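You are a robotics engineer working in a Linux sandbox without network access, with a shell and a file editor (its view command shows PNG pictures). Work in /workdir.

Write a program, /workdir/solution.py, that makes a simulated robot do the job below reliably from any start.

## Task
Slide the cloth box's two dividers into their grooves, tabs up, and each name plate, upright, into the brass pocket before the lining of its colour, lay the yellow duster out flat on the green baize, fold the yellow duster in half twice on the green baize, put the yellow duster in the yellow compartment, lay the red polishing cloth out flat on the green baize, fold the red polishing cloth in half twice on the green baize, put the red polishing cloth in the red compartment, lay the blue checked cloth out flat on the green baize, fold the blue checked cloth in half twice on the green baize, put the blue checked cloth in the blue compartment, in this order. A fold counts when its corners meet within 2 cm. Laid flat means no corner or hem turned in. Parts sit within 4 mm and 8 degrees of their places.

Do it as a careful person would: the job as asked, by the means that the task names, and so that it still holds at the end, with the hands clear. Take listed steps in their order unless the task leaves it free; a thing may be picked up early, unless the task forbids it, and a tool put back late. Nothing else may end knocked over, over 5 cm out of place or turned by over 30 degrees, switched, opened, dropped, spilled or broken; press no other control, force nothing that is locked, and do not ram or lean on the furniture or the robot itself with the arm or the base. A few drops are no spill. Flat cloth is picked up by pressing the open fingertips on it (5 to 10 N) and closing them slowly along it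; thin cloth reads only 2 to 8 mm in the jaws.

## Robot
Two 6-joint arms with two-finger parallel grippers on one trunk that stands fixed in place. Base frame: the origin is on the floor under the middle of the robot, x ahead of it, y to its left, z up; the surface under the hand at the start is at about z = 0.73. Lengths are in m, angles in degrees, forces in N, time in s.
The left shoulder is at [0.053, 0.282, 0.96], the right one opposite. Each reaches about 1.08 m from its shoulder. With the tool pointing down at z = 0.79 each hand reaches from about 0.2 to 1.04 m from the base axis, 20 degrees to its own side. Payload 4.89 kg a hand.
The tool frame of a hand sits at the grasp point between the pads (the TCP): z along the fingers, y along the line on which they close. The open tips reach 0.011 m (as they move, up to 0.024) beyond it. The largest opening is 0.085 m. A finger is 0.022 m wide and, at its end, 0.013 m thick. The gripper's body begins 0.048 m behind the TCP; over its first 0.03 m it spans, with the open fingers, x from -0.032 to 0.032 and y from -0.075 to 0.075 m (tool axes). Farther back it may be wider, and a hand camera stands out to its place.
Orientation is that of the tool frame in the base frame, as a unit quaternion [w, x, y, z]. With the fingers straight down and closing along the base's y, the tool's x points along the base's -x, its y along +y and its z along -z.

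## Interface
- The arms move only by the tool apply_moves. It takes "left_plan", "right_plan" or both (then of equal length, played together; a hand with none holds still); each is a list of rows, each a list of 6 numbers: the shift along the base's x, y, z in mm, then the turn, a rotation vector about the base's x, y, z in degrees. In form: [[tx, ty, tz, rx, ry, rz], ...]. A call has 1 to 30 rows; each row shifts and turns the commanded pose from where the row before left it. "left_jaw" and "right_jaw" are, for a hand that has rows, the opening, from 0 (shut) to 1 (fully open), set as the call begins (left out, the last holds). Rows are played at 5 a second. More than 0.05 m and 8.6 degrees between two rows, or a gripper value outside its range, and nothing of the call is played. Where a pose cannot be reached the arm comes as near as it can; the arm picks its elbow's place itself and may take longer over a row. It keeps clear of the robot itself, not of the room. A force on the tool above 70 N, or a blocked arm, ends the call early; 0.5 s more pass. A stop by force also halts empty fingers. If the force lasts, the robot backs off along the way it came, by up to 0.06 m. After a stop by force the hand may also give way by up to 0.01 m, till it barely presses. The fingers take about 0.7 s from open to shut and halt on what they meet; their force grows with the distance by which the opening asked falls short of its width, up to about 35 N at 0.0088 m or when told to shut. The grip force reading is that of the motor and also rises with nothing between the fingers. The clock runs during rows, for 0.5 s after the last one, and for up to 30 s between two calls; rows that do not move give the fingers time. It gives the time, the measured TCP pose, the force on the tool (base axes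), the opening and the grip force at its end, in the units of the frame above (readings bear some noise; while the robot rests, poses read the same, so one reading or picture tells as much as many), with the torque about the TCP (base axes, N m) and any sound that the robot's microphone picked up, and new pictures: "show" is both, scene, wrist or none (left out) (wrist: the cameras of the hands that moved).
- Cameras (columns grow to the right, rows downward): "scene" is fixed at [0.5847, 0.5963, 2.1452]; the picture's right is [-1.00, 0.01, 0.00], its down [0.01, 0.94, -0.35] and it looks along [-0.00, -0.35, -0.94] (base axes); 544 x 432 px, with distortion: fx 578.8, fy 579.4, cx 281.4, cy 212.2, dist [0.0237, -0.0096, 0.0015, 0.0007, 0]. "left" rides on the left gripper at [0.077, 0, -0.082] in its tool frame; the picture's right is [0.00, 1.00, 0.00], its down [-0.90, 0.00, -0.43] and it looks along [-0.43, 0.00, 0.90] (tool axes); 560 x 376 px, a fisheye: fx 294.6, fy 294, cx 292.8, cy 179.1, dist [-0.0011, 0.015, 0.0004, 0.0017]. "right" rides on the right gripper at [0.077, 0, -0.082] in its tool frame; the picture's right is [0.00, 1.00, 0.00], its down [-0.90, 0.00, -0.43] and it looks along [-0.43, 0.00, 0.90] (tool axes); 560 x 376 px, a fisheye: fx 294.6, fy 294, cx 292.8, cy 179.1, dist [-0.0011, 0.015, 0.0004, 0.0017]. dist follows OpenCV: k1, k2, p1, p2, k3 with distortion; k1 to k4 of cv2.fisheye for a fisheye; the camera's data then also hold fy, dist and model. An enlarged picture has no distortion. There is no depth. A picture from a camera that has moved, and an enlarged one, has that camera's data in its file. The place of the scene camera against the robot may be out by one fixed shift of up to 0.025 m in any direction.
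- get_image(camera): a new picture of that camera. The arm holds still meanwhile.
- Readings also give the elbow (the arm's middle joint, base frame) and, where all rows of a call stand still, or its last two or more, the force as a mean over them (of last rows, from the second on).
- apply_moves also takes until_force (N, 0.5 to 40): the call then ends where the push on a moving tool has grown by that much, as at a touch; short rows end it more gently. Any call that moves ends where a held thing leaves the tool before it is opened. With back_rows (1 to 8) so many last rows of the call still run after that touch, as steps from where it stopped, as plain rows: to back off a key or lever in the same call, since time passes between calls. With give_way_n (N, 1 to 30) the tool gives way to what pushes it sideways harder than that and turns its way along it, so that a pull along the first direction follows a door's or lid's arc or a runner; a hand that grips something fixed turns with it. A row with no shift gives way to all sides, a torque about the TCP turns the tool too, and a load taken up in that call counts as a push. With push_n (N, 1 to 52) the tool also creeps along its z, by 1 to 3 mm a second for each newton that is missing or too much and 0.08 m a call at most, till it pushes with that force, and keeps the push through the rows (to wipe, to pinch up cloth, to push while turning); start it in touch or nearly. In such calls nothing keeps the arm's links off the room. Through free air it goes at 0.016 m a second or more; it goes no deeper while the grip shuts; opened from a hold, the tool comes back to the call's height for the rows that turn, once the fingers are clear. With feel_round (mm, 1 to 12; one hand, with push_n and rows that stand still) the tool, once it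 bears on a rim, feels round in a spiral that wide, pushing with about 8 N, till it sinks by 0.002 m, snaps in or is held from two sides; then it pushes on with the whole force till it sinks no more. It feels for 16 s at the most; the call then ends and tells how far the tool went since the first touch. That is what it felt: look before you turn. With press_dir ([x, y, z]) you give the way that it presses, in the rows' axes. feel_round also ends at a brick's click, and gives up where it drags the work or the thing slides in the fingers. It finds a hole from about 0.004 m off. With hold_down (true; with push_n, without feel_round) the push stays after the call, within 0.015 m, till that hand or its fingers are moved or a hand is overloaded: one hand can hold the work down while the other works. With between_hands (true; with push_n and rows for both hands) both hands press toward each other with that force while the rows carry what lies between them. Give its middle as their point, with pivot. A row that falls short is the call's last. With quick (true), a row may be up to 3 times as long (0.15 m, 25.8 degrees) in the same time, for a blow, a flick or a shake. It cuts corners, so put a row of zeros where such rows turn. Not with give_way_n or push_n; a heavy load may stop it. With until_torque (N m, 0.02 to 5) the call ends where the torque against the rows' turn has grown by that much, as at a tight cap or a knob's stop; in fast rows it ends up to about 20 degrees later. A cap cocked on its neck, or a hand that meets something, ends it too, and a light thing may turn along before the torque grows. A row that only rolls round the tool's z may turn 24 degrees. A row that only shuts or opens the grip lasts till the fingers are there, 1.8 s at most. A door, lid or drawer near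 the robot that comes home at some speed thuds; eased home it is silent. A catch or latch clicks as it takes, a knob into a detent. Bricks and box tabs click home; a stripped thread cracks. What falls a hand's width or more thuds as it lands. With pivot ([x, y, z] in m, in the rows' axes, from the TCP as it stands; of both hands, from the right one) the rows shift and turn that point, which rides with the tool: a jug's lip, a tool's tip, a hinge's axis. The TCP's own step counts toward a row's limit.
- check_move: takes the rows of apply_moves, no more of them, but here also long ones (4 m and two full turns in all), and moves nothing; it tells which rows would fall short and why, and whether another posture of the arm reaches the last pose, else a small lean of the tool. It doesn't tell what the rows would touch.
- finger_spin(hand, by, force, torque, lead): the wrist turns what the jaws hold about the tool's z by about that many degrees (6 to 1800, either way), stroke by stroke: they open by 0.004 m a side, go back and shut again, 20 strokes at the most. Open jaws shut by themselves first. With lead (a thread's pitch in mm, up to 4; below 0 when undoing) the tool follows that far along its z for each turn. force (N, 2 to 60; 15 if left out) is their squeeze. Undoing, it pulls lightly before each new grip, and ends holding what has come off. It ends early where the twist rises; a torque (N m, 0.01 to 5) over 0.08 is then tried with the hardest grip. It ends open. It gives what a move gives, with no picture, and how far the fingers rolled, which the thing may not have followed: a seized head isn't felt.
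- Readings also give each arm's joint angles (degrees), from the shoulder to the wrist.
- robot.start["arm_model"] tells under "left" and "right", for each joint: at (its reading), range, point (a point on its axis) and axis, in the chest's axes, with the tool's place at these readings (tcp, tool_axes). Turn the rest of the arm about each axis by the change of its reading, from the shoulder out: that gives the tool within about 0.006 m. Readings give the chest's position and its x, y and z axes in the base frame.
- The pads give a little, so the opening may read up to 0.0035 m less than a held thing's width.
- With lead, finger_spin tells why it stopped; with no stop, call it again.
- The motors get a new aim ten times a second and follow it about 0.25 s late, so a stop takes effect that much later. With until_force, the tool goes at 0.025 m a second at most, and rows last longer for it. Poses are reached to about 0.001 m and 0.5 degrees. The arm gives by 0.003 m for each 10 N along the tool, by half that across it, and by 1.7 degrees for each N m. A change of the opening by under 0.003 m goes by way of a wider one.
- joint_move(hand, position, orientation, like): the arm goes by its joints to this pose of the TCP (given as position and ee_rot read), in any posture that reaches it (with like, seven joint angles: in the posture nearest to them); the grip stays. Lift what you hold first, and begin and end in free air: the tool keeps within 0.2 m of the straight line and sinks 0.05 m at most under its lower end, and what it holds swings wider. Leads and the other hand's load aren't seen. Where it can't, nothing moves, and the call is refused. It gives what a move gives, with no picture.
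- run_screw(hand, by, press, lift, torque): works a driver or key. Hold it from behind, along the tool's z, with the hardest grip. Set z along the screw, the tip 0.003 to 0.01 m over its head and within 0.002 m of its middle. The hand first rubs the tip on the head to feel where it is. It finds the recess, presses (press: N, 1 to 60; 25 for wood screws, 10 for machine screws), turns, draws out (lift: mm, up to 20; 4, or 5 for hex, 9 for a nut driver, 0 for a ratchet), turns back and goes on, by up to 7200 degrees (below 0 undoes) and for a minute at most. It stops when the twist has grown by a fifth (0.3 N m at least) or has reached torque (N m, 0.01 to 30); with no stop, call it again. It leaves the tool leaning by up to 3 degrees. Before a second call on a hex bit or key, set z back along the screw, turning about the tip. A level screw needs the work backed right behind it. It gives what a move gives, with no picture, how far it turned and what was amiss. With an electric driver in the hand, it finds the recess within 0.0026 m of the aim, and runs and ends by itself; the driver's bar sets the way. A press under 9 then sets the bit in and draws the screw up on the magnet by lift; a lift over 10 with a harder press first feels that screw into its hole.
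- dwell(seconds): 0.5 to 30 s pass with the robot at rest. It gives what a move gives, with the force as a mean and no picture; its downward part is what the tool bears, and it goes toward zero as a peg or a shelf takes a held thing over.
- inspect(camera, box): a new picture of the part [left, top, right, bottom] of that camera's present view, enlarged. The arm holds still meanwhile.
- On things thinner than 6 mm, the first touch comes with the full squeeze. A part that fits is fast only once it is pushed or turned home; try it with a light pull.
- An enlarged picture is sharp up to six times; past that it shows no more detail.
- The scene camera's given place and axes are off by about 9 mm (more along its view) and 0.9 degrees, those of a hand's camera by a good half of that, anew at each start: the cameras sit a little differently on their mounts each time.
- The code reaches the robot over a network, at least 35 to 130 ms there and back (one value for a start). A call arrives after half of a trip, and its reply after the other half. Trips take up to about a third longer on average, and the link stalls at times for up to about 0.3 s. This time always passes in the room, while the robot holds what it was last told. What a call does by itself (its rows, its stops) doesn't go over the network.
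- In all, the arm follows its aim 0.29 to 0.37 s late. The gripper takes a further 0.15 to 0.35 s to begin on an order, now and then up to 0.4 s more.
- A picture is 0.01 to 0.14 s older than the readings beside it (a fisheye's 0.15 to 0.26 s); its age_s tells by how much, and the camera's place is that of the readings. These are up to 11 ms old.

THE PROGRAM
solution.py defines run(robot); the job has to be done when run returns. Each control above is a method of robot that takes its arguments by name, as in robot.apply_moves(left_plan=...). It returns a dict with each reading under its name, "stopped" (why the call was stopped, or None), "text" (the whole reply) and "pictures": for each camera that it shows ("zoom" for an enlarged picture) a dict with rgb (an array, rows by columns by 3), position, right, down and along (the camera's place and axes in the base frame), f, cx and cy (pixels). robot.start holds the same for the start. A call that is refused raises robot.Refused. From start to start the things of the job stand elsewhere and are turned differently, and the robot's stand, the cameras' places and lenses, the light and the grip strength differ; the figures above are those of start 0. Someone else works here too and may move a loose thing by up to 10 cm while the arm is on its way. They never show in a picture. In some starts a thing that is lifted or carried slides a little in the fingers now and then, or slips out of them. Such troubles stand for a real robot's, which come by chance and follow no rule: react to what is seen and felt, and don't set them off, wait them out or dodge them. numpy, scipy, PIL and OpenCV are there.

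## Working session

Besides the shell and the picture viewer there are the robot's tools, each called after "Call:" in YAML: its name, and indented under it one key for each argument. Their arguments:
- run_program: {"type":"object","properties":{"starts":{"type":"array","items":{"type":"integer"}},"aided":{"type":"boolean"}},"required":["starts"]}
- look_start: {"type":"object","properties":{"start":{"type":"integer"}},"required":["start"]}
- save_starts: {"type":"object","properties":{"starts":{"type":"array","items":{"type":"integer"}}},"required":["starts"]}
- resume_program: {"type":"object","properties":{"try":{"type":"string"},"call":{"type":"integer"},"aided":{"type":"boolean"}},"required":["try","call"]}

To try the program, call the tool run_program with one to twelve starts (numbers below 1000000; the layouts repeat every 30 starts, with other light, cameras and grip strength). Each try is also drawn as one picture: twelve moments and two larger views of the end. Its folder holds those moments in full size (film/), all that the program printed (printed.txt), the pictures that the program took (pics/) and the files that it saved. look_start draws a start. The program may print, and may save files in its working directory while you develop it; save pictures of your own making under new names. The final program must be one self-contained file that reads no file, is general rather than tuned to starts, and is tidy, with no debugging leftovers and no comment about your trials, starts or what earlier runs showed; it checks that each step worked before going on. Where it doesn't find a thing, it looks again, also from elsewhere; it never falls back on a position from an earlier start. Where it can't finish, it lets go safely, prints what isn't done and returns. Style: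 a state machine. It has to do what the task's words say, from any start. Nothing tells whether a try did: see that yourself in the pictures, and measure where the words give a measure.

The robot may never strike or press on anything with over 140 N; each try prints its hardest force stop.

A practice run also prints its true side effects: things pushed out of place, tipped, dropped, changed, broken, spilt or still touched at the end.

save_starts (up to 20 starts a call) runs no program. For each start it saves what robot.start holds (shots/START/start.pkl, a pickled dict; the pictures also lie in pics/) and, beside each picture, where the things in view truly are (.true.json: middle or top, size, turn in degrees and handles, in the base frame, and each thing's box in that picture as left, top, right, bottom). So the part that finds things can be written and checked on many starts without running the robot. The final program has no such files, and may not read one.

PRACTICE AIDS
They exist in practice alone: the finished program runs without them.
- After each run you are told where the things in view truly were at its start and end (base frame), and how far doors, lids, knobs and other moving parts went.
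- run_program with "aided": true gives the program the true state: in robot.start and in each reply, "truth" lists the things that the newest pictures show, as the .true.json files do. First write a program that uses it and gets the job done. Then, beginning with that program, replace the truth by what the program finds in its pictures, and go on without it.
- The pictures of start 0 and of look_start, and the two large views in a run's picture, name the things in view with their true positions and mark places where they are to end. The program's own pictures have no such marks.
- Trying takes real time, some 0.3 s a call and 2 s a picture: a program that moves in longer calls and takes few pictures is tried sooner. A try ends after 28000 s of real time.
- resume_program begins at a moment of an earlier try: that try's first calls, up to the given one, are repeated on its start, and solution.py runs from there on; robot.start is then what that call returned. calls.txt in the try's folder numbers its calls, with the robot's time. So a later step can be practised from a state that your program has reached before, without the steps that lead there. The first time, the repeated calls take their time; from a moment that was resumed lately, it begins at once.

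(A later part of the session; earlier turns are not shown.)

View /workdir/v/b.png

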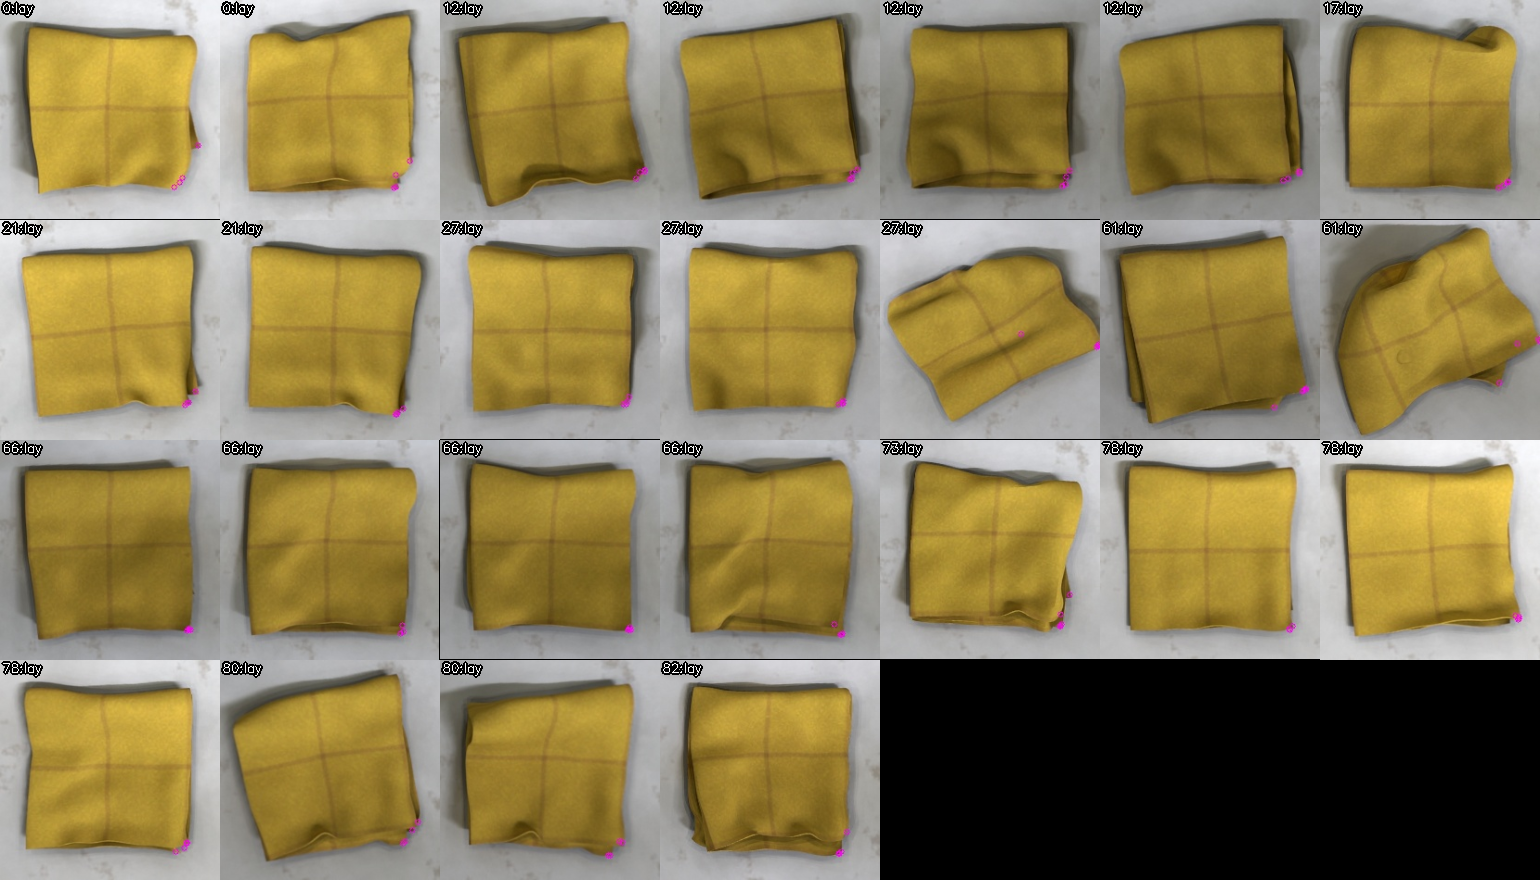

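View /workdir/v/a.png

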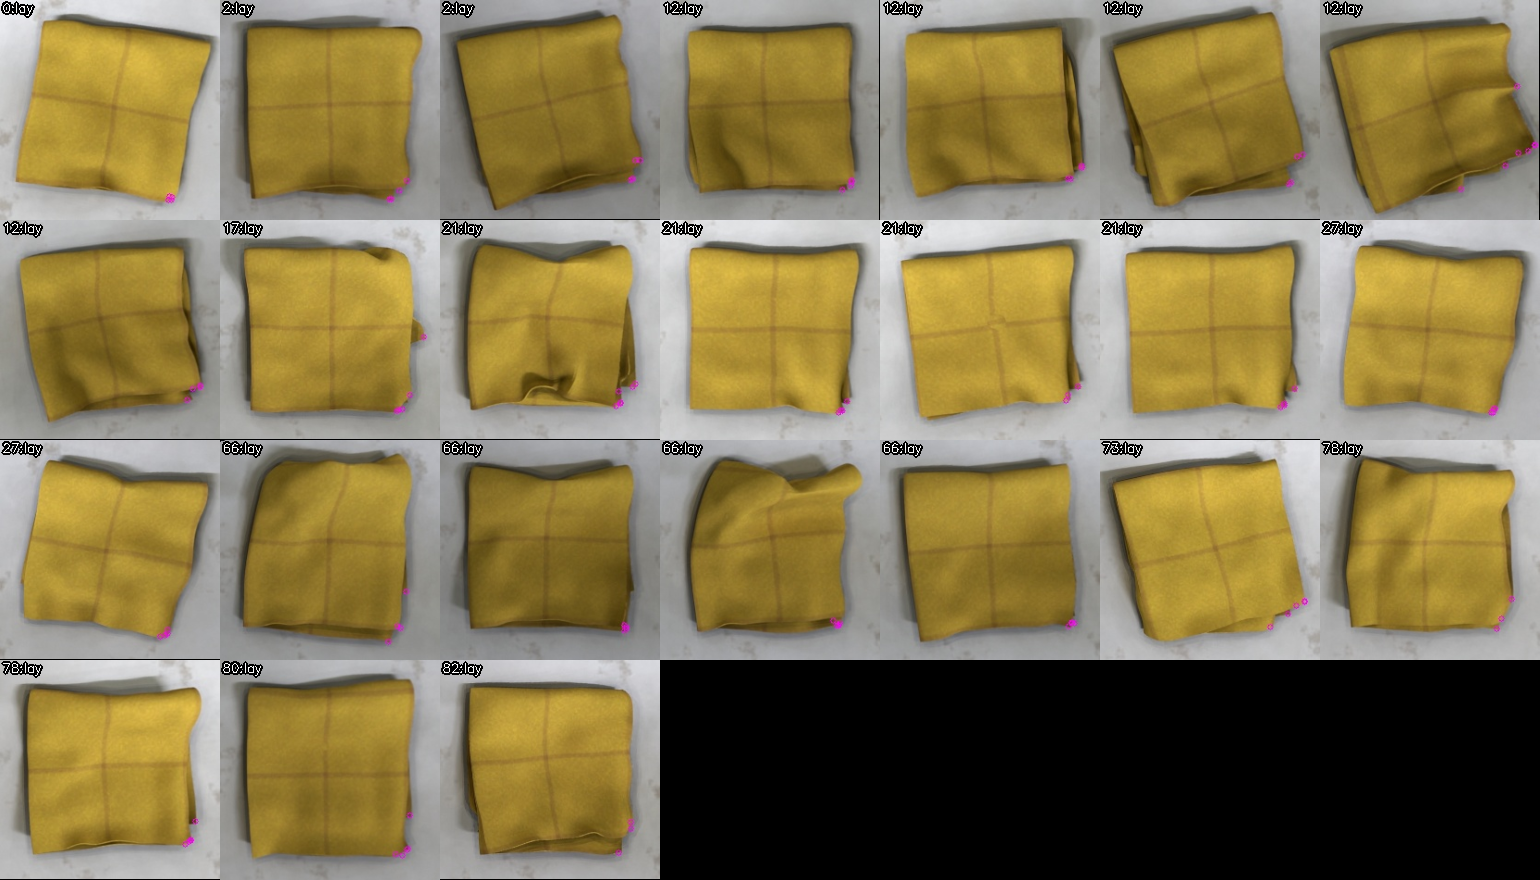

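```bash
cd /workdir; cat src/h_fold.py src/z_job.py
```

```text
# ---------------------------------------------------------------- folding and stowing

def is_packet(whole, top):
    """Whether a cloth's outline and its top layer are those of one that is folded twice."""
    return np.all(np.abs(np.array(whole.size()) - SIDE_LENGTH / 2) < 0.026) and top.area > 0.0125


class Folder:
    """Folds a cloth that lies flat, keeping track of its four corners, and puts it in the box."""

    def __init__(self, cloth, flat):
        self.cloth, self.body, self.table, self.pair = cloth, cloth.body, cloth.table, cloth.pair
        near_right, far_right, far_left, near_left = flat.squared()[0]
        self.lower = np.array([far_left, far_right])
        self.upper = np.array([near_left, near_right])
        self.whole = flat
        self.way = self.end = self.mending = None
        self.hand = self.empty = self.open_corner = None

    def examine(self):
        """Look at the folded cloth; gives its top layer."""
        self.whole, views = self.cloth.look(0.004)
        frame = [at(point, self.table.level) for point in self.whole.frame()]
        return top_layer([self.body.zoom(view, frame) for view in views], self.cloth.colour, self.whole)

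    def fold_once(self):
        """Take the near hem by its ends, and turn it over onto the far one."""
        pair = self.pair
        hold = on_hem("hem", *self.upper, self.lower[0] - self.upper[0])
        goal = on_hem("hem", *self.lower, -hold.inward)
        stand, way = Stand.on(hold.a, hold.b), -goal.inward
        end = Stand.on(goal.a, goal.b).moved(-way * (HEM_BEYOND_TIPS - HEM_INSET), height=0.01, span=stand.span)
        arc = [stand.toward(end, share).moved(height=height)
               for share, height in ((0.25, 0.04), (0.5, 0.085), (0.73, 0.07), (0.93, 0.025))] + [end]
        if not pair.prepare(stand, arc):
            raise Trouble("the first fold is out of the hands' reach")
        dbg("fold one", way, np.array(stand), np.array(end), pair.leans)  #DBG
        pair.pinch(stand, hold.inward)
        pair.move(arc, step=0.025, rest=1)
        pair.let_go(end, way)
        pair.iron(end, way)

    def first_gap(self):
        """How far apart the corners are that the first fold should bring together."""
        top = self.examine()
        self.upper = top.own_corners()[[2, 1]]
        self.lower = np.array([self.whole.within(corner) for corner in self.lower])
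        gap = max(scatter(corners) for corners in zip(self.upper, self.lower, self.whole.quadrilateral()[[2, 1]]))
        width, length = self.whole.size()
        dbg("GAP1", round(gap, 4), (self.upper - self.lower).ravel(), top.squared()[1][[2, 1]], round(width, 4), round(length, 4))  #DBG
        dbg_outline("strip", top, [*self.upper, *self.lower], f"{gap * 1000:.0f}")  #DBG
        neat = abs(width - SIDE_LENGTH / 2) < 0.022 and abs(length - SIDE_LENGTH) < 0.025 and top.area > 0.028
        return gap if neat else np.inf

    def match_first(self):
        """Slide the upper corners onto the lower ones."""
        for inset in (0.024, 0.04, 0.06, 0.08):
            if self.pair.drag(self.upper - [[inset, 0.022], [inset, -0.022]], self.lower - self.upper - [0.002, 0]):
                break

    def fold_twice(self):
        """Take one end of the strip by its middle, and turn it over onto the other end."""
        ends = sorted(self.whole.ends(), key=lambda point: -point[1])
        options = []
        for index, hand, quarter in product((0, 1), HANDS, (90, -90)):
            near, far = ends[1 - index], ends[index]
            single = Single(self.body, self.table, hand, unit(far - near), quarter)
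            start, end = near + single.way * STRIP_BITE.depth, far - single.way * STRIP_BITE.depth
            arc = [single.tips(start + share * (end - start), height, lean) for share, height, lean in TURNING]
            cost = single.awkwardness(single.over_edge(near, STRIP_BITE) + arc) - 3 * SIDE[hand] * single.way[1]
            options.append((cost, single, index, near, end, arc))
        cost, single, self.end, near, end, arc = min(options, key=lambda option: option[0])
        if cost == np.inf:
            raise Trouble("the second fold is out of the hands' reach")
        dbg("fold two", single.hand, single.way, single.quarter, cost)  #DBG
        self.way = single.way
        single.scoop(near, STRIP_BITE)
        self.body.travel({single.hand: arc}, step=0.025, rest=1)
        single.let_go()
        single.stroke(end - 0.018 * single.way, 0, 0.048)

    def four_corners(self, top):
        """The corners of the twice folded cloth, from its top layer down.

        Those of the lower half are where they were last seen, unless one of them shows elsewhere.
        """
        uppermost, outermost = top.own_corners()[2 - self.end], self.whole.quadrilateral()[2 - self.end]
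        under = (self.upper - self.lower)[1 - self.end]
        turned = np.array([uppermost, self.whole.within(uppermost + under - 2 * (under @ self.way) * self.way)])
        lying = np.array([self.whole.within(corners[self.end]) for corners in (self.upper, self.lower)])
        if np.linalg.norm(turned - outermost, axis=1).min() > 0.007:
            lying += min(outermost - lying, key=np.linalg.norm)
        return np.vstack([turned, lying])

    def second_gap(self):
        """How far apart the four corners are; notes the top layer's corner and the shift that would mend that."""
        top = self.examine()
        corners = self.four_corners(top)
        gap = scatter([*corners, self.whole.quadrilateral()[2 - self.end]])
        dbg("GAP2", round(gap, 4), (corners[:3] - corners[3]).ravel(), top.squared()[1][2 - self.end], np.array(self.whole.size()), top.area)  #DBG
        dbg_outline("packet", top, corners, f"{gap * 1000:.0f}")  #DBG
        self.cloth.loose_corner, self.mending = corners[0], corners[2:].mean(axis=0) - corners[:2].mean(axis=0)
        return gap if is_packet(self.whole, top) else np.inf

    def match_second(self):
        """Slide the upper half onto the lower one."""
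        point = self.cloth.loose_corner + unit(self.whole.middle - self.cloth.loose_corner) * 0.04
        single = handiest(self.body, self.table, point, self.way)
        if single:
            single.touch(point)
            self.body.drag({single.hand: self.mending})

    def carrying(self, hinge):
        """The hand that takes the folded cloth by its last fold, and its ways up and down into the compartment."""
        place = self.cloth.box.compartment(self.cloth.colour)
        way = place.r[:2, 1] * np.sign(place.r[0, 1])
        options = []
        for hand, quarter, flip in product(HANDS, (90, -90), (-1, 1)):
            taker = Single(self.body, self.table, hand, self.way, quarter)
            layer = Single(self.body, self.table, hand, way, flip * quarter)
            up = [taker.tips(hinge + self.way * (PACKET_BITE.depth + far), height) for far, height in LIFTING]
            for lean in range(0, 49, 8):
                down = [layer.tips(place.p[:2] + way * far, height, lean, LOOSE) for far, height in LAYING + LEAVING]
                if all(down):
                    cost = taker.awkwardness(taker.over_edge(hinge, PACKET_BITE) + up + down) + lean + 10 * flip
                    options.append((cost, taker, up, down, -way + flip * np.sign(across(self.way)[0]) * across(way)))
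                    break
        cost, *best = min(options, key=lambda option: option[0], default=[np.inf])
        if cost == np.inf:
            raise Trouble(f"no hand can take the {self.cloth.name} to its compartment")
        dbg("carry", best[0].hand, best[0].quarter, cost, swing_and_twist(best[2][-1].r), best[3])  #DBG
        return best

    def view_into_box(self):
        """An enlargement of the compartment, from over it."""
        body, box, hand = self.body, self.cloth.box, self.hand
        for _ in range(2):
            self.table.bring(hand, body.viewpoint(hand, box.compartment(self.cloth.colour).p, 0.26, 0, 8), WIDEST, rest=2)
            view = body.look(hand)
            if box.fit([view]):
                return body.zoom(view, box.compartment(self.cloth.colour)(rectangle(0.09, 0.09, 0.02)), 0.03)
            box.locate()
        raise Trouble(f"the {self.cloth.colour} compartment was not made out")

    def stow(self):
        """Let the folded cloth hang from its last fold, and lay it down in its compartment."""
        body = self.body
        hinge = self.whole.edge_middles(self.way, self.whole.frame().mean(axis=0))[0]
        taker, up, down, _ = self.carrying(hinge)
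        self.hand = taker.hand
        self.table.make_way(self.hand, *up, *down)
        self.empty = self.view_into_box()
        taker, up, down, self.open_corner = self.carrying(hinge)
        hand = taker.hand
        self.table.make_way(hand, *down)
        taker.scoop(hinge, PACKET_BITE)
        body.travel({hand: up}, step=0.03)
        body.travel({hand: down[:1]}, step=0.035, rest=2)
        body.travel({hand: down[1:3]}, step=0.02)
        body.travel({hand: down[3:len(LAYING)]}, step=0.01, until_force=10)
        body.stay([hand], 1, jaw=LOOSE)
        body.travel({hand: down[len(LAYING):]}, step=0.02)

    def stowed_gap(self):
        """How far the top layer's corner is from those under it, as the cloth lies in its compartment."""
        view, colour = self.view_into_box(), self.cloth.colour
        place = self.cloth.box.compartment(colour)
        plan = Plan(place.p[:2] - 0.125, place.p[:2] + 0.125, place.p[2] + 0.004, 0.001)
        now, before = (cv2.GaussianBlur(seen.colours(plan.points), (0, 0), 1) for seen in (view, self.empty))
        gain = np.max((now + 4) / (before + 4), axis=-1)
        wood = np.float32(coloured(before, "mahogany") & coloured(now, "mahogany"))
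        light = cv2.GaussianBlur(gain * wood, (0, 0), 25) / (cv2.GaussianBlur(wood, (0, 0), 25) + 1e-9)
        floor, label = (plan.region(place(rectangle(*half))) for half in ((0.084, 0.0875), (0.0525, 0.056)))
        mask = coloured(now, colour) & floor & ((gain > 1.09 * light) | label)
        _S["picture"] = now * (0.6 + 0.4 * mask[..., None])  #DBG
        dbg("STOWED", colour, place.p, place.yaw)  #DBG
        patch = biggest_patch(morph(morph(mask, cv2.MORPH_OPEN, 3), cv2.MORPH_CLOSE, 7))
        self.whole = Outline(morph(morph(patch, cv2.MORPH_CLOSE, 21), cv2.MORPH_OPEN, 9), plan)
        dbg_outline("stowed", self.whole)  #DBG
        return self.corner_gap(top_layer([view], colour, self.whole))

    def corner_gap(self, top):
        """How far apart the top layer's corner is from those that show under it or peep out beside it."""
        upper, lower = (max(corners, key=lambda corner: corner @ self.open_corner)
                        for corners in (top.own_corners(), self.whole.quadrilateral()))
        peeping = [point for aside in (-25, 25) for point in self.whole.peaks(toward(heading(upper - top.middle) + aside))
                   if np.linalg.norm(point - upper) < 0.085]
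        self.cloth.loose_corner, corners = upper, [upper, lower, *peeping]
        _S["corners"] = corners  #DBG
        dbg("GAP3", round(scatter(corners), 4), upper - lower, np.array(self.whole.size()), top.area)  #DBG
        dbg_outline("boxed", top, corners, f"{scatter(corners) * 1000:.0f}")  #DBG
        return scatter(corners) if is_packet(self.whole, top) else np.inf
# ---------------------------------------------------------------- the job

CLOTHS = {"yellow": "yellow duster", "red": "red polishing cloth", "blue": "blue checked cloth"}
MOST_SETBACKS = 25
MOST_LAYS = 70
MOST_SEARCHES = 20
# The gaps between a fold's corners above which it is mended a first, a second and a last time.
ON_BAIZE = (0.009, 0.014, 0.017)
# The widest gap between the corners of a cloth that is left in its compartment.
IN_BOX = 0.019
# What the measuring can raise on a picture that does not show what was expected.
MISREADINGS = (ValueError, LookupError, cv2.error)


class State(Enum):
    SURVEY = auto()
    NEXT = auto()
    TAKE = auto()
    GAUGE = auto()
    INSERT = auto()
    PRESS = auto()
    SEARCH = auto()
    PICK_UP = auto()
    HAND_OVER = auto()
    LAY_DOWN = auto()
    FETCH = auto()
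    SPREAD = auto()
    FOLD_ONCE = auto()
    CHECK_STRIP = auto()
    FOLD_TWICE = auto()
    CHECK_PACKET = auto()
    STOW = auto()
    CHECK_STOWED = auto()
    RECOVER = auto()
    GIVE_UP = auto()
    LEAVE = auto()
    DONE = auto()


# The check that tells, after a trouble in a state, whether the folds are still good.
CHECKED_AGAIN = {State.CHECK_STRIP: State.CHECK_STRIP, State.FOLD_TWICE: State.CHECK_STRIP,
                 State.CHECK_PACKET: State.CHECK_PACKET, State.STOW: State.CHECK_PACKET,
                 State.CHECK_STOWED: State.CHECK_STOWED}


class Job:
    """The state machine: each state has a method of its name, which gives the next state."""

    def __init__(self, robot):
        self.body = body = Body(robot)
        self.table = table = Table(body)
        self.box = Box(body, table)
        slotted_block, plate_block = SlottedBlock(body, table), PlateBlock(body, table)
        dividers = [divider("first divider"), divider("second divider")]
        plates = [plate(colour) for colour in COLOURS]
        self.holders = [self.box, slotted_block, plate_block]
        self.blocks = {**dict.fromkeys(dividers, slotted_block), **dict.fromkeys(plates, plate_block)}
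        self.cloths = [Cloth(name, colour, body, table, self.box) for colour, name in CLOTHS.items()]
        self.to_do = dividers + plates + self.cloths
        self.fitter = self.folder = self.found = None
        self.setbacks = self.searches = 0
        self.fallback, self.wedged = State.FETCH, False

    @property
    def thing(self):
        return self.to_do[0]

    def run(self):
        state = State.SURVEY
        while state is not State.DONE:
            dbg("STATE", state.name, self.to_do and self.thing.name)  #DBG
            try:
                state = getattr(self, state.name.lower())()
            except (Trouble, self.body.robot.Refused, *MISREADINGS) as trouble:
                state = self.after_trouble(state, trouble)

    def after_trouble(self, state, trouble):
        print(f"{state.name}: {trouble}")
        dbg("TROUBLE", state.name, trouble)  #DBG
        self.setbacks += 1
        if state is not State.RECOVER:
            self.fallback = self.fallback_from(state, trouble)
        if state in (State.GIVE_UP, State.LEAVE):
            return State.LEAVE if state is State.GIVE_UP else State.DONE
        return State.RECOVER if self.setbacks <= MOST_SETBACKS else State.GIVE_UP

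    def fallback_from(self, state, trouble):
        """Where the work on a cloth goes on after a trouble."""
        if isinstance(trouble, Astray):
            return State.FETCH
        if state in CHECKED_AGAIN and self.setbacks % 5:
            return CHECKED_AGAIN[state]
        return State.FETCH if state in (State.FETCH, State.STOW, State.CHECK_STOWED) else State.SPREAD

    def finished(self):
        self.to_do.pop(0)
        self.setbacks = self.searches = 0
        return State.NEXT

    def survey(self):
        self.table.survey()
        views = self.table.overview()
        for holder in self.holders:
            holder.spot(views)
        self.box.locate()
        for cloth in self.cloths:
            cloth.spot(views)
        return State.NEXT

    def next(self):
        self.fitter = self.folder = None
        if not self.to_do:
            return State.LEAVE
        if isinstance(self.thing, Cloth):
            return State.FETCH
        self.fitter = Retriever(self.body, self.table, self.box, self.thing)
        return State.TAKE

    def free_seats(self):
        if self.thing.colour in self.box.pockets:
            return [self.box.pockets[self.thing.colour]]
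        return [groove for groove in self.box.grooves
                if all(np.linalg.norm(groove.p - seat.p) > 0.01 for seat in self.box.parts.values())]

    def take(self):
        block = self.blocks[self.thing]
        block.stock(block.locate(), [part for part in self.to_do if self.blocks.get(part) is block])
        if self.thing not in block.parts:
            raise Astray(f"the {self.thing.name} is not in the {block.name}")
        self.fitter.take(block, self.free_seats())
        return State.GAUGE if self.fitter.grasp.width > self.thing.thickness else State.INSERT

    def gauge(self):
        self.fitter.gauge()
        return State.INSERT if self.fitter.sits_well() else State.LAY_DOWN

    def insert(self):
        self.fitter.approach()
        if not self.fitter.insert():
            raise Trouble(f"the {self.thing.name} did not go in")
        return State.PRESS

    def press(self):
        height = self.fitter.press_home()
        self.wedged = height > 0.002
        if not -0.0055 < height <= 0.002:
            raise Astray(f"the {self.thing.name} is not home in its seat")
        self.box.parts[self.thing] = self.fitter.grasp.seat
        self.box.put(self.box.place)
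        dbg("SEATED", self.thing.name, height)  #DBG
        return self.finished()

    def search(self):
        self.searches += 1
        if self.searches > MOST_SEARCHES:
            return State.GIVE_UP
        self.blocks[self.thing].give(self.thing)
        lower_hand = min((self.body.pose(hand).p for hand in HANDS), key=lambda point: point[2])
        finder = Finder(self.body, self.table, self.box, self.thing, self.searches)
        self.found = finder.find(at(lower_hand, self.table.level + 0.02), (0.0, 0.0, 0.0, 0.15)[self.searches % 4])
        if not self.found:
            return State.TAKE
        if not self.wedged and self.fitter.is_in_seat(self.found[0]):
            return State.PRESS
        return State.PICK_UP

    def pick_up(self):
        place, top_known = self.found
        seats, self.wedged = self.free_seats() if top_known else [], False
        if not self.fitter.pick_up(place, seats):
            self.fitter.nudge(place)
            return State.SEARCH
        return State.GAUGE if self.fitter.grasp.seat else State.HAND_OVER

    def hand_over(self):
        other = self.fitter.taking_over(self.fitter.grasp, self.free_seats())
        if not other:
            return State.LAY_DOWN
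        self.fitter.hand_over(other)
        return State.GAUGE

    def lay_down(self):
        self.fitter.lay_down()
        return State.SEARCH

    def fetch(self):
        cloth = self.thing
        cloth.trail(cloth.catch(cloth.find()))
        return State.SPREAD

    def spread(self):
        cloth = self.thing
        outline, _ = cloth.look()
        if cloth.is_flat(outline):
            dbg_outline("flat", outline, outline.squared()[0], "flat")  #DBG
            dbg("FLAT", cloth.tried)  #DBG
            self.folder = Folder(cloth, outline)
            return State.FOLD_ONCE
        if len(cloth.tried) > MOST_LAYS:
            return State.GIVE_UP
        if not cloth.smooth(outline):
            cloth.spread(outline)
        return State.SPREAD

    def matched(self, measure, mend):
        """Measure a fold, and mend it while its gap is over each limit in turn; tells whether the last one is kept."""
        gap = measure()
        for limit in ON_BAIZE:
            if not limit < gap < 0.05:
                break
            mend()
            gap, before = measure(), gap
            if before < gap <= ON_BAIZE[-1]:
                break
        return gap <= ON_BAIZE[-1]

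    def fold_once(self):
        self.folder.fold_once()
        return State.CHECK_STRIP

    def check_strip(self):
        return State.FOLD_TWICE if self.matched(self.folder.first_gap, self.folder.match_first) else State.SPREAD

    def fold_twice(self):
        self.folder.fold_twice()
        return State.CHECK_PACKET

    def check_packet(self):
        return State.STOW if self.matched(self.folder.second_gap, self.folder.match_second) else State.FETCH

    def stow(self):
        self.folder.stow()
        return State.CHECK_STOWED

    def check_stowed(self):
        if self.folder.stowed_gap() > IN_BOX:
            if _S.get("lenient"): dbg("BADSTOW"); return self.finished()  #DBG
            raise Astray(f"the {self.thing.name} does not lie well in its compartment")
        return self.finished()

    def recover(self):
        body = self.body
        if not self.box.place:
            return State.SURVEY
        if isinstance(self.thing, Cloth):
            self.thing.put_down()
            return self.fallback
        if self.fitter.is_held():
            body.shift({self.fitter.hand: 0.05 * UP}, step=0.01)
            return State.GAUGE if self.fitter.grasp.seat and self.setbacks % 4 else State.LAY_DOWN
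        for hand in HANDS:
            if body.loaded(hand):
                body.stay([hand], 1, jaw=body.opening(hand) + 0.012)
            body.follow({hand: [self.table.raised(hand, body.pose(hand))]}, step=0.02)
        self.table.untangle()
        return State.TAKE if self.thing in self.blocks[self.thing].parts and self.setbacks % 2 else State.SEARCH

    def give_up(self):
        print("Not done:", ", ".join(thing.name for thing in self.to_do))
        if isinstance(self.thing, Cloth):
            self.thing.put_down()
        elif self.fitter and self.fitter.is_held():
            self.fitter.lay_down()
        return State.LEAVE

    def leave(self):
        for hand in filter(self.body.loaded, HANDS):
            self.table.set_down(hand)
        self.table.send({hand: self.table.waiting_pose(hand) for hand in HANDS}, {hand: WIDEST for hand in HANDS})
        return State.DONE


def run(robot):
    Job(robot).run()
```

```bash
cd /workdir; cat src/f_pair.py; cat exp/dj.py exp/e23.py exp/common.py; cat build.py
```

```text
# ---------------------------------------------------------------- both hands on a cloth

LEANS = sorted(product(range(-30, 50, 10), repeat=2), key=lambda leans: leans[0] ** 2 + leans[1] ** 2)
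LOOSE = 0.018
SPARE = 0.008
PINCH = 0.044


class Stand(namedtuple("Stand", "x y height angle span tilt", defaults=[0.0])):
    """A place of the two hands side by side, their fingers closing across the line between them.

    x, y is the middle between the fingertips, height their height over the table, angle the
    heading from the right to the left, and tilt how far the fingers point to the pair's front.
    """

    @staticmethod
    def on(left, right, height=0.0):
        return Stand(*(left + right)[:2] / 2, height, 90 + wrap(heading(left - right) - 90),
                     np.linalg.norm((left - right)[:2]))

    @property
    def middle(self):
        return np.array([self.x, self.y])

    @property
    def front(self):
        return toward(self.angle - 90)

    def point(self, hand):
        return self.middle + toward(self.angle) * SIDE[hand] * self.span / 2

    def moved(self, by=(0.0, 0.0), **changes):
        return self._replace(x=self.x + by[0], y=self.y + by[1], **changes)

    def toward(self, other, share):
        return Stand(*(np.array(self) + share * (np.array(other) - self)))


class Pair:
    """The two hands working together on the table."""

    def __init__(self, body, table):
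        self.body, self.table = body, table
        self.leans = None

    def present(self):
        left, right = (self.body.pose(hand)([0, 0, tip_reach(0)]) for hand in HANDS)
        return Stand.on(left, right, (left[2] + right[2]) / 2 - self.table.level)

    def hand_at(self, hand, stand, lean, opening):
        """A hand's pose at a stand, leaning so far outward; off the table it tilts as need be."""
        inward = stand.angle - (180 if hand == "left" else 0)
        point = at(stand.point(hand), self.table.level + stand.height)
        for more in (0,) if stand.height < 0.002 else (0, 12, -12, 24, -24, 36, -36):
            r = turn(at(-toward(stand.angle), 0) * (stand.tilt + more)) @ pointing(inward, lean, inward)
            pose = tips_at(point, r, opening)
            if self.body.reaches(hand, pose) and (stand.height > 0.1 or self.body.room(pose, opening) > 0.004):
                return pose
        return None

    def unbroken(self, hand, poses):
        """Whether the wrist can go from each of these poses to the next without turning the long way round."""
        return np.all(np.abs(np.diff([self.body.arms[hand].yaw(pose) for pose in poses])) < 150)

    def plan(self, stands, openings, leans=None):
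        """The least leans with which both hands can take these stands, and their poses there; or None."""
        known = {}

        def path(hand, lean):
            if (hand, lean) not in known:
                poses = list(takewhile(bool, (self.hand_at(hand, s, lean, w) for s, w in zip(stands, openings))))
                known[hand, lean] = poses if len(poses) == len(stands) and self.unbroken(hand, poses) else None
            return known[hand, lean]

        for left, right in ([leans] if leans else []) + LEANS:
            if path("left", left) and path("right", right):
                paths = {"left": path("left", left), "right": path("right", right)}
                if all(self.body.clearance(dict(zip(HANDS, poses))) > 0.003 for poses in zip(*paths.values())):
                    return (left, right), paths
        return None

    def route(self, stands, opening=0.0, start=None, leans=None):
        """The leans and paths that take the hands from start through these stands, or None."""
        marks = []
        for last, stand in zip([start or self.present(), *stands], stands):
            count = int(abs(stand.angle - last.angle) // 30) + 1
            marks += [last.toward(stand, (k + 1) / count) for k in range(count)]
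        planned = self.plan(marks, [opening] * len(marks), leans)
        if planned:
            return planned
        paths = {hand: [] for hand in HANDS}
        for mark in marks:
            planned = self.plan([mark], [opening], leans if mark.height < 0.07 else None)
            if planned is None:
                return None
            for hand in HANDS:
                paths[hand] += planned[1][hand]
        return (planned[0], paths) if all(self.unbroken(hand, paths[hand]) for hand in HANDS) else None

    def on_table(self, stand):
        """The stand and opening for a pinch in which no finger comes down beyond the table's near edge."""
        inward = stand.front * np.sign(stand.front[0])
        beyond = self.table.near + 0.004 - min(stand.point(hand)[0] for hand in HANDS) + inward[0] * PINCH / 2
        narrowing = np.clip(beyond / max(inward[0], 0.3), 0, PINCH / 2)
        return stand.moved(inward * narrowing / 2), PINCH - narrowing

    def prepare(self, stand, onward):
        """Choose leans for a pinch at a stand; tells whether the hands can get there and go on from it."""
        stand, opening = self.on_table(stand)
        planned = abs(stand.angle - 90) < 115 and opening > 0.027 and self.plan([stand, stand], [opening, 0])
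        route = planned and self.route([stand.moved(height=0.09), stand, *onward], leans=planned[0])
        if route and self.body.passable({hand: [pose.shifted([0, -0.006 * SIDE[hand], 0]) for pose in path]
                                         for hand, path in route[1].items()}):
            self.leans = planned[0]
            return True
        return False

    def move(self, stands, opening=0.0, brisk=False, **how):
        """Go through stands, keeping the present leans where that can be done."""
        route = self.route(stands, opening, leans=self.leans)
        if route is None:
            raise Trouble("the two hands cannot go that way together")
        self.leans, paths = route
        (self.body.hurry if brisk else self.body.travel)(paths, **how)

    def to_lookout(self):
        """Bring the empty hands over the baize, each camera over its half."""
        here, there = self.present(), Stand(*self.table.middle, 0.27, 90, 0.19)
        wide = {hand: WIDEST for hand in HANDS}
        route = here.span < 0.4 and self.route([here.moved(height=max(here.height, 0.11)), there])
        if route and self.body.passable(route[1]):
            self.body.hurry(route[1], jaws=wide, rest=2)
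        else:
            self.table.send({hand: path[0] for hand, path in self.plan([there], [0])[1].items()}, jaws=wide, rest=2)
        self.leans = None

    def pinch(self, stand, inward=None):
        """Pinch at a stand. Given the way into the cloth, the inner fingers pin it and the outer ones scoop."""
        (stand, opening), leans = self.on_table(stand), self.leans
        self.move([stand.moved(height=0.09)], opening, brisk=True, jaws={hand: opening for hand in HANDS}, rest=1)
        self.leans = leans
        self.move([stand.moved(height=0.02), stand.moved(height=0.0005)], opening, step=0.025)
        if inward is None:
            self.body.pinch(HANDS)
        else:
            self.body.press(HANDS)
            self.body.sweep({hand: -inward for hand in HANDS}, opening, 0)
        if not all(self.body.loaded(hand) for hand in HANDS):
            raise Trouble("the cloth was not caught by both hands")

    def stretch(self):
        """Draw the hands apart until the cloth is taut; gives their span."""
        if self.body.shift({hand: [0, 0.1 * SIDE[hand], 0] for hand in HANDS}, step=0.005, until_force=2):
            raise Trouble("the cloth did not come taut between the hands")
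        return self.present().span

    def let_go(self, stand, way):
        """Ease the fingers open, and draw them off so that what they held falls that way."""
        self.body.stay(HANDS, 1, jaw=LOOSE)
        offs = [stand.moved(way * far, height=stand.height + 0.025) for far in (0.03, 0.02, 0.01, 0.0)]
        roomy = (off for off in offs if self.plan([stand.toward(off, 0.5), off], [LOOSE + SPARE] * 2))
        self.move([next(roomy, offs[-1])], LOOSE, step=0.013)

    def ironing(self, stand, way, width):
        """The stand from which to iron a hem that was laid down at another, and the plan for a stroke so wide."""
        start = stand.moved(-0.014 * way, height=0.0005, tilt=0.0)
        return start, self.plan([start, start.moved(way * width / 2)], [0, width], self.leans)

    def iron(self, stand, way):
        """Pin the cloth with the rear fingers, and stroke the front ones out over its hem as far as there is room."""
        for width in (0.034, 0.028, 0.023, 0.017, 0.011):
            start, planned = self.ironing(stand, way, width)
            if planned:
                self.leans = planned[0]
                self.move([start.moved(height=0.035)], jaws={hand: 0 for hand in HANDS}, rest=1)
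                self.move([start], step=0.015)
                self.body.press(HANDS)
                self.body.sweep({hand: way for hand in HANDS}, 0, width)
                self.body.shift({hand: 0.04 * UP for hand in HANDS})
                return

    def drag(self, points, shifts):
        """Slide the uppermost cloth at a left and a right point by these shifts; tells whether that was in reach."""
        start, end = Stand.on(*points), Stand.on(*points + shifts)
        planned = self.plan([start, end], [0, 0])
        if not planned:
            return False
        self.move([start.moved(height=0.09)], brisk=True, jaws={hand: 0 for hand in HANDS}, rest=1)
        self.leans = planned[0]
        self.move([start.moved(height=0.02), start.moved(height=0.002)], step=0.025)
        self.body.drag(dict(zip(HANDS, shifts)))
        return True


# ---------------------------------------------------------------- one hand on a cloth

# How an edge is taken: how far in, with what opening, of how many layers, and the thickest grip that is not a wad.
Bite = namedtuple("Bite", "depth opening layers thickest")
STRIP_BITE = Bite(0.032, 0.044, 2, 0.0072)
PACKET_BITE = Bite(0.046, 0.058, 3, 0.009)


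class Single:
    """One hand working on the table, its fingers closing along a given way."""

    def __init__(self, body, table, hand, way, quarter, floor=0.0):
        """quarter is the hand's yaw counted from the way, 90 or -90; floor is the height of what the cloth lies on."""
        self.body, self.table, self.hand = body, table, hand
        self.way, self.quarter, self.level = way, quarter, table.level + floor

    def tips(self, point, height, lean=0.0, opening=0.0):
        """The pose with the fingertips over a point, pointing along the way by lean; None if it cannot be taken."""
        for roll in (0, 10, -10, 20, -20, 30, -30):
            r = turn(at(self.way, 0) * roll) @ pointing(heading(self.way) + self.quarter, lean, heading(self.way))
            pose = tips_at(at(point, self.level + height), r, opening)
            if self.body.reaches(self.hand, pose) and self.body.room(pose, opening) > 0.003:
                return pose
        return None

    def awkwardness(self, poses):
        """How far the poses lean and turn the wrist; infinite if they cannot be taken one after the other."""
        if not all(poses):
            return np.inf
        arm = self.body.arms[self.hand]
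        yaws = np.array([arm.yaw(pose) - arm.heading(pose) for pose in poses])
        if np.any(np.abs(np.diff(yaws)) > 170):
            return np.inf
        return np.mean([abs(pose.r[2, 0]) for pose in poses]) * 200 + np.abs(yaws).max() / 10

    def over_edge(self, edge, bite):
        """The poses that bring the open fingers down on an edge that the way leads into, the outer one on the table."""
        return [self.tips(edge + self.way * (bite.depth - bite.opening / 2), height,
                          straddling(bite.layers, bite.opening), bite.opening) for height in (0.1, 0.025, 0.001)]

    def scoop(self, edge, bite):
        """Pin the cloth with the inner finger, and scoop all layers of its edge up against it with the outer one.

        A thick grip is a wad that leaves some layers loose: that is stroked out, and the edge is taken a little off.
        """
        body, hand = self.body, self.hand
        self.table.bring(hand, self.over_edge(edge, bite)[0], bite.opening, rest=1)
        for aside in (0.0, 0.007, -0.007):
            down = self.over_edge(edge + across(self.way) * aside + self.way * aside / 2, bite)[1:]
            if not all(down):
                break
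            body.travel({hand: down}, step=0.025)
            body.press([hand])
            body.sweep({hand: -self.way}, bite.opening, 0, bite.layers)
            dbg("grip", "scoop", body.opening(hand))  #DBG
            if body.loaded(hand) and body.opening(hand) < bite.thickest:
                return
            body.sweep({hand: -self.way}, 0, bite.opening, bite.layers)
            body.shift({hand: 0.025 * UP})
        raise Trouble("the cloth's edge was not caught")

    def let_go(self):
        self.body.stay([self.hand], 1, jaw=0.022)
        self.body.shift({self.hand: at(self.way * 0.036, 0.022)}, step=0.013)

    def touch(self, point, opening=0.0):
        """Bear down with one fingertip at a point, and the other one that far on along the way."""
        body, hand = self.body, self.hand
        above, *down = (self.tips(point + self.way * opening / 2, height, 0, opening) for height in (0.035, 0.015, 0.002))
        if not (above and all(down)):
            raise Trouble("the hand cannot come down on that part of the cloth")
        if body.is_at(hand, above, 0.09, 50):
            body.travel({hand: [above]}, jaws={hand: opening}, rest=1)
        else:
            self.table.bring(hand, above, opening, rest=1)
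        body.travel({hand: down}, step=0.02)
        body.press([hand])

    def stroke(self, point, *openings):
        """Pin the cloth at a point with one finger, and stroke along the way with the other, from opening to opening."""
        self.touch(point, openings[0])
        for first, last in zip(openings, openings[1:]):
            self.body.sweep({self.hand: self.way}, first, last)
        self.body.shift({self.hand: 0.04 * UP})


def handiest(body, table, point, way, opening=0.0, floor=0.0):
    """The hand, and its turn, that works most easily at a point with its fingers closing along a way; or None."""
    def cost(single):
        poses = [single.tips(point + way * opening * share, height, 0, opening * 2 * share)
                 for share, height in ((0, 0.1), (0, 0.002), (0.25, 0.002), (0.5, 0.002), (0.5, 0.04))]
        return single.awkwardness(poses) - 60 * SIDE[single.hand] * (point[1] - table.middle[1] / 2)

    best = min((Single(body, table, hand, way, quarter, floor) for hand, quarter in product(HANDS, (90, -90))), key=cost)
    return best if cost(best) < np.inf else None
import pickle, os, traceback
class DevJob(Job):
    cap=800; rigid=True; cloth=True; rotate=True; drops=0.0; skip=12; order=None
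    def survey(self):
        body,table=self.body,self.table; S=start_number(); f=f'/workdir/dev/cal/s{S}.pkl'; real=table.survey
        def cached():
            if os.path.exists(f):
                m,g,table.middle,table.level,table.near=pickle.load(open(f,'rb')); body.mounts.update(m); body.gains.update(g); body.wall=table.near+TABLE_DEPTH-0.01
            else:
                real(); dbg_save(f,(body.mounts,body.gains,table.middle,table.level,table.near))
        table.survey=cached; state=Job.survey(self); dbg('cloths',[c.middle for c in self.cloths])
        parts=self.to_do[:5] if self.rigid else []
        if self.order: parts=[parts[k] for k in self.order]
        k=(S+S//3)%3 if self.rotate else 0
        self.to_do=parts+(self.cloths[k:]+self.cloths[:k] if self.cloth else [])
        if self.drops: self.arm_drops(S)
        return state
    def arm_drops(self,S):
        body=self.body; real=body.play; rng=np.random.default_rng(S+SEED); st={'due':None,'n':{}}
        def play(rows,jaws=None,**o):
            f=self.fitter
            if not (f and f.is_held()):
                st['due']=None; return real(rows,jaws,**o)
            t=body.readings['t']; name=f.part.name
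            if st['due'] is None:
                p=self.drops if name not in st['n'] else 0.0
                st['n'][name]=1; st['due']=t+rng.uniform(1.5,12 if 'divider' in name else 26) if rng.random()<p else 1e9
            n=max(len(r) for r in rows.values()); k=int((st['due']-t)/0.2)
            if k>=n+3 or jaws or 'until_force' in o and k>0 and f.lift()<0.03: return real(rows,jaws,**o)
            if k>0: real({h:list(r)[:k] for h,r in rows.items()},jaws,**o)
            dbg('DROP',name,(body.pose(f.hand)*(f.tool or f.grasp.tool).inverse())(f.part.middle)-self.table.at(0,0))
            st['due']=None; real({f.hand:[np.zeros(6)]*2},{f.hand:min(f.grasp.width+0.014,0.085)}); real({f.hand:[np.zeros(6)]},{f.hand:0})
            return False
        body.play=play
    def run(self):
        state=State.SURVEY
        while state is not State.DONE and self.body.readings['t']<self.cap:
            dbg("STATE", state.name, self.to_do and self.thing.name)
            try: state=getattr(self,state.name.lower())()
            except (Trouble,self.body.robot.Refused) as e: state=self.after_trouble(state,e)
            except (ValueError,TypeError,LookupError,AttributeError,NameError,cv2.error) as e:
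                dbg('BUG',traceback.format_exc()); self.setbacks+=5; state=self.after_trouble(state,e)
            if self.to_do and isinstance(self.thing,Part) and (self.setbacks>self.skip or self.searches>self.skip):
                dbg('SKIP',self.thing.name)
                if self.fitter and self.fitter.is_held():
                    h=self.fitter.hand; self.table.bring(h,self.body.stance(h,self.table.at(0.3,-0.4 if h=='right' else 0.45,0.12))); self.body.stay([h],1,jaw=0.085)
                state=self.finished()
SEED=100
def run(robot):
    j=DevJob(robot); j.rotate=False; j.cap=1900; j.skip=30
    j.run()
import pickle, os
def setup(robot):
    if 'arm_model' not in robot.start or 'left_position' not in robot.start:
        st=pickle.load(open(f'/workdir/shots/{start_number()}/start.pkl','rb'))
        r=robot.apply_moves(left_plan=[[0]*6])
        r['arm_model']=st['arm_model']; r['chest position']=st['chest position']; robot.start=r
    body=Body(robot); table=Table(body)
    f=f'/workdir/dev/cal/s{start_number()}.pkl'
    if os.path.exists(f):
        m,g,table.middle,table.level,table.near=pickle.load(open(f,'rb')); body.mounts.update(m); body.gains.update(g); body.wall=table.near+TABLE_DEPTH-0.01
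    else:
        table.survey(); dbg_save(f,(body.mounts,body.gains,table.middle,table.level,table.near))
    return body,table
#!/usr/bin/env python3
"""build.py [experiment.py ...] : development build;  build.py final : the clean file"""
import sys,glob,re
args=sys.argv[1:]
parts=[open(f).read().rstrip('\n')+'\n' for f in sorted(glob.glob('/workdir/src/*.py'))]
src='\n\n'.join(parts)
hook="import sys; sys.path.insert(0, '/workdir/dev'); from dbg import *; from dbg import _S\n"
open('/workdir/dev/lib.py','w').write(hook+src)
if args==['final']:
    src=''.join(l for l in src.splitlines(True) if not l.rstrip().endswith('#DBG'))
    assert 'dbg' not in src.lower()
else:
    src=hook+src+''.join('\n\n'+open(a).read() for a in (['/workdir/exp/common.py']+args if args else []))
open('/workdir/solution.py','w').write(src)
compile(src,'solution.py','exec')
```

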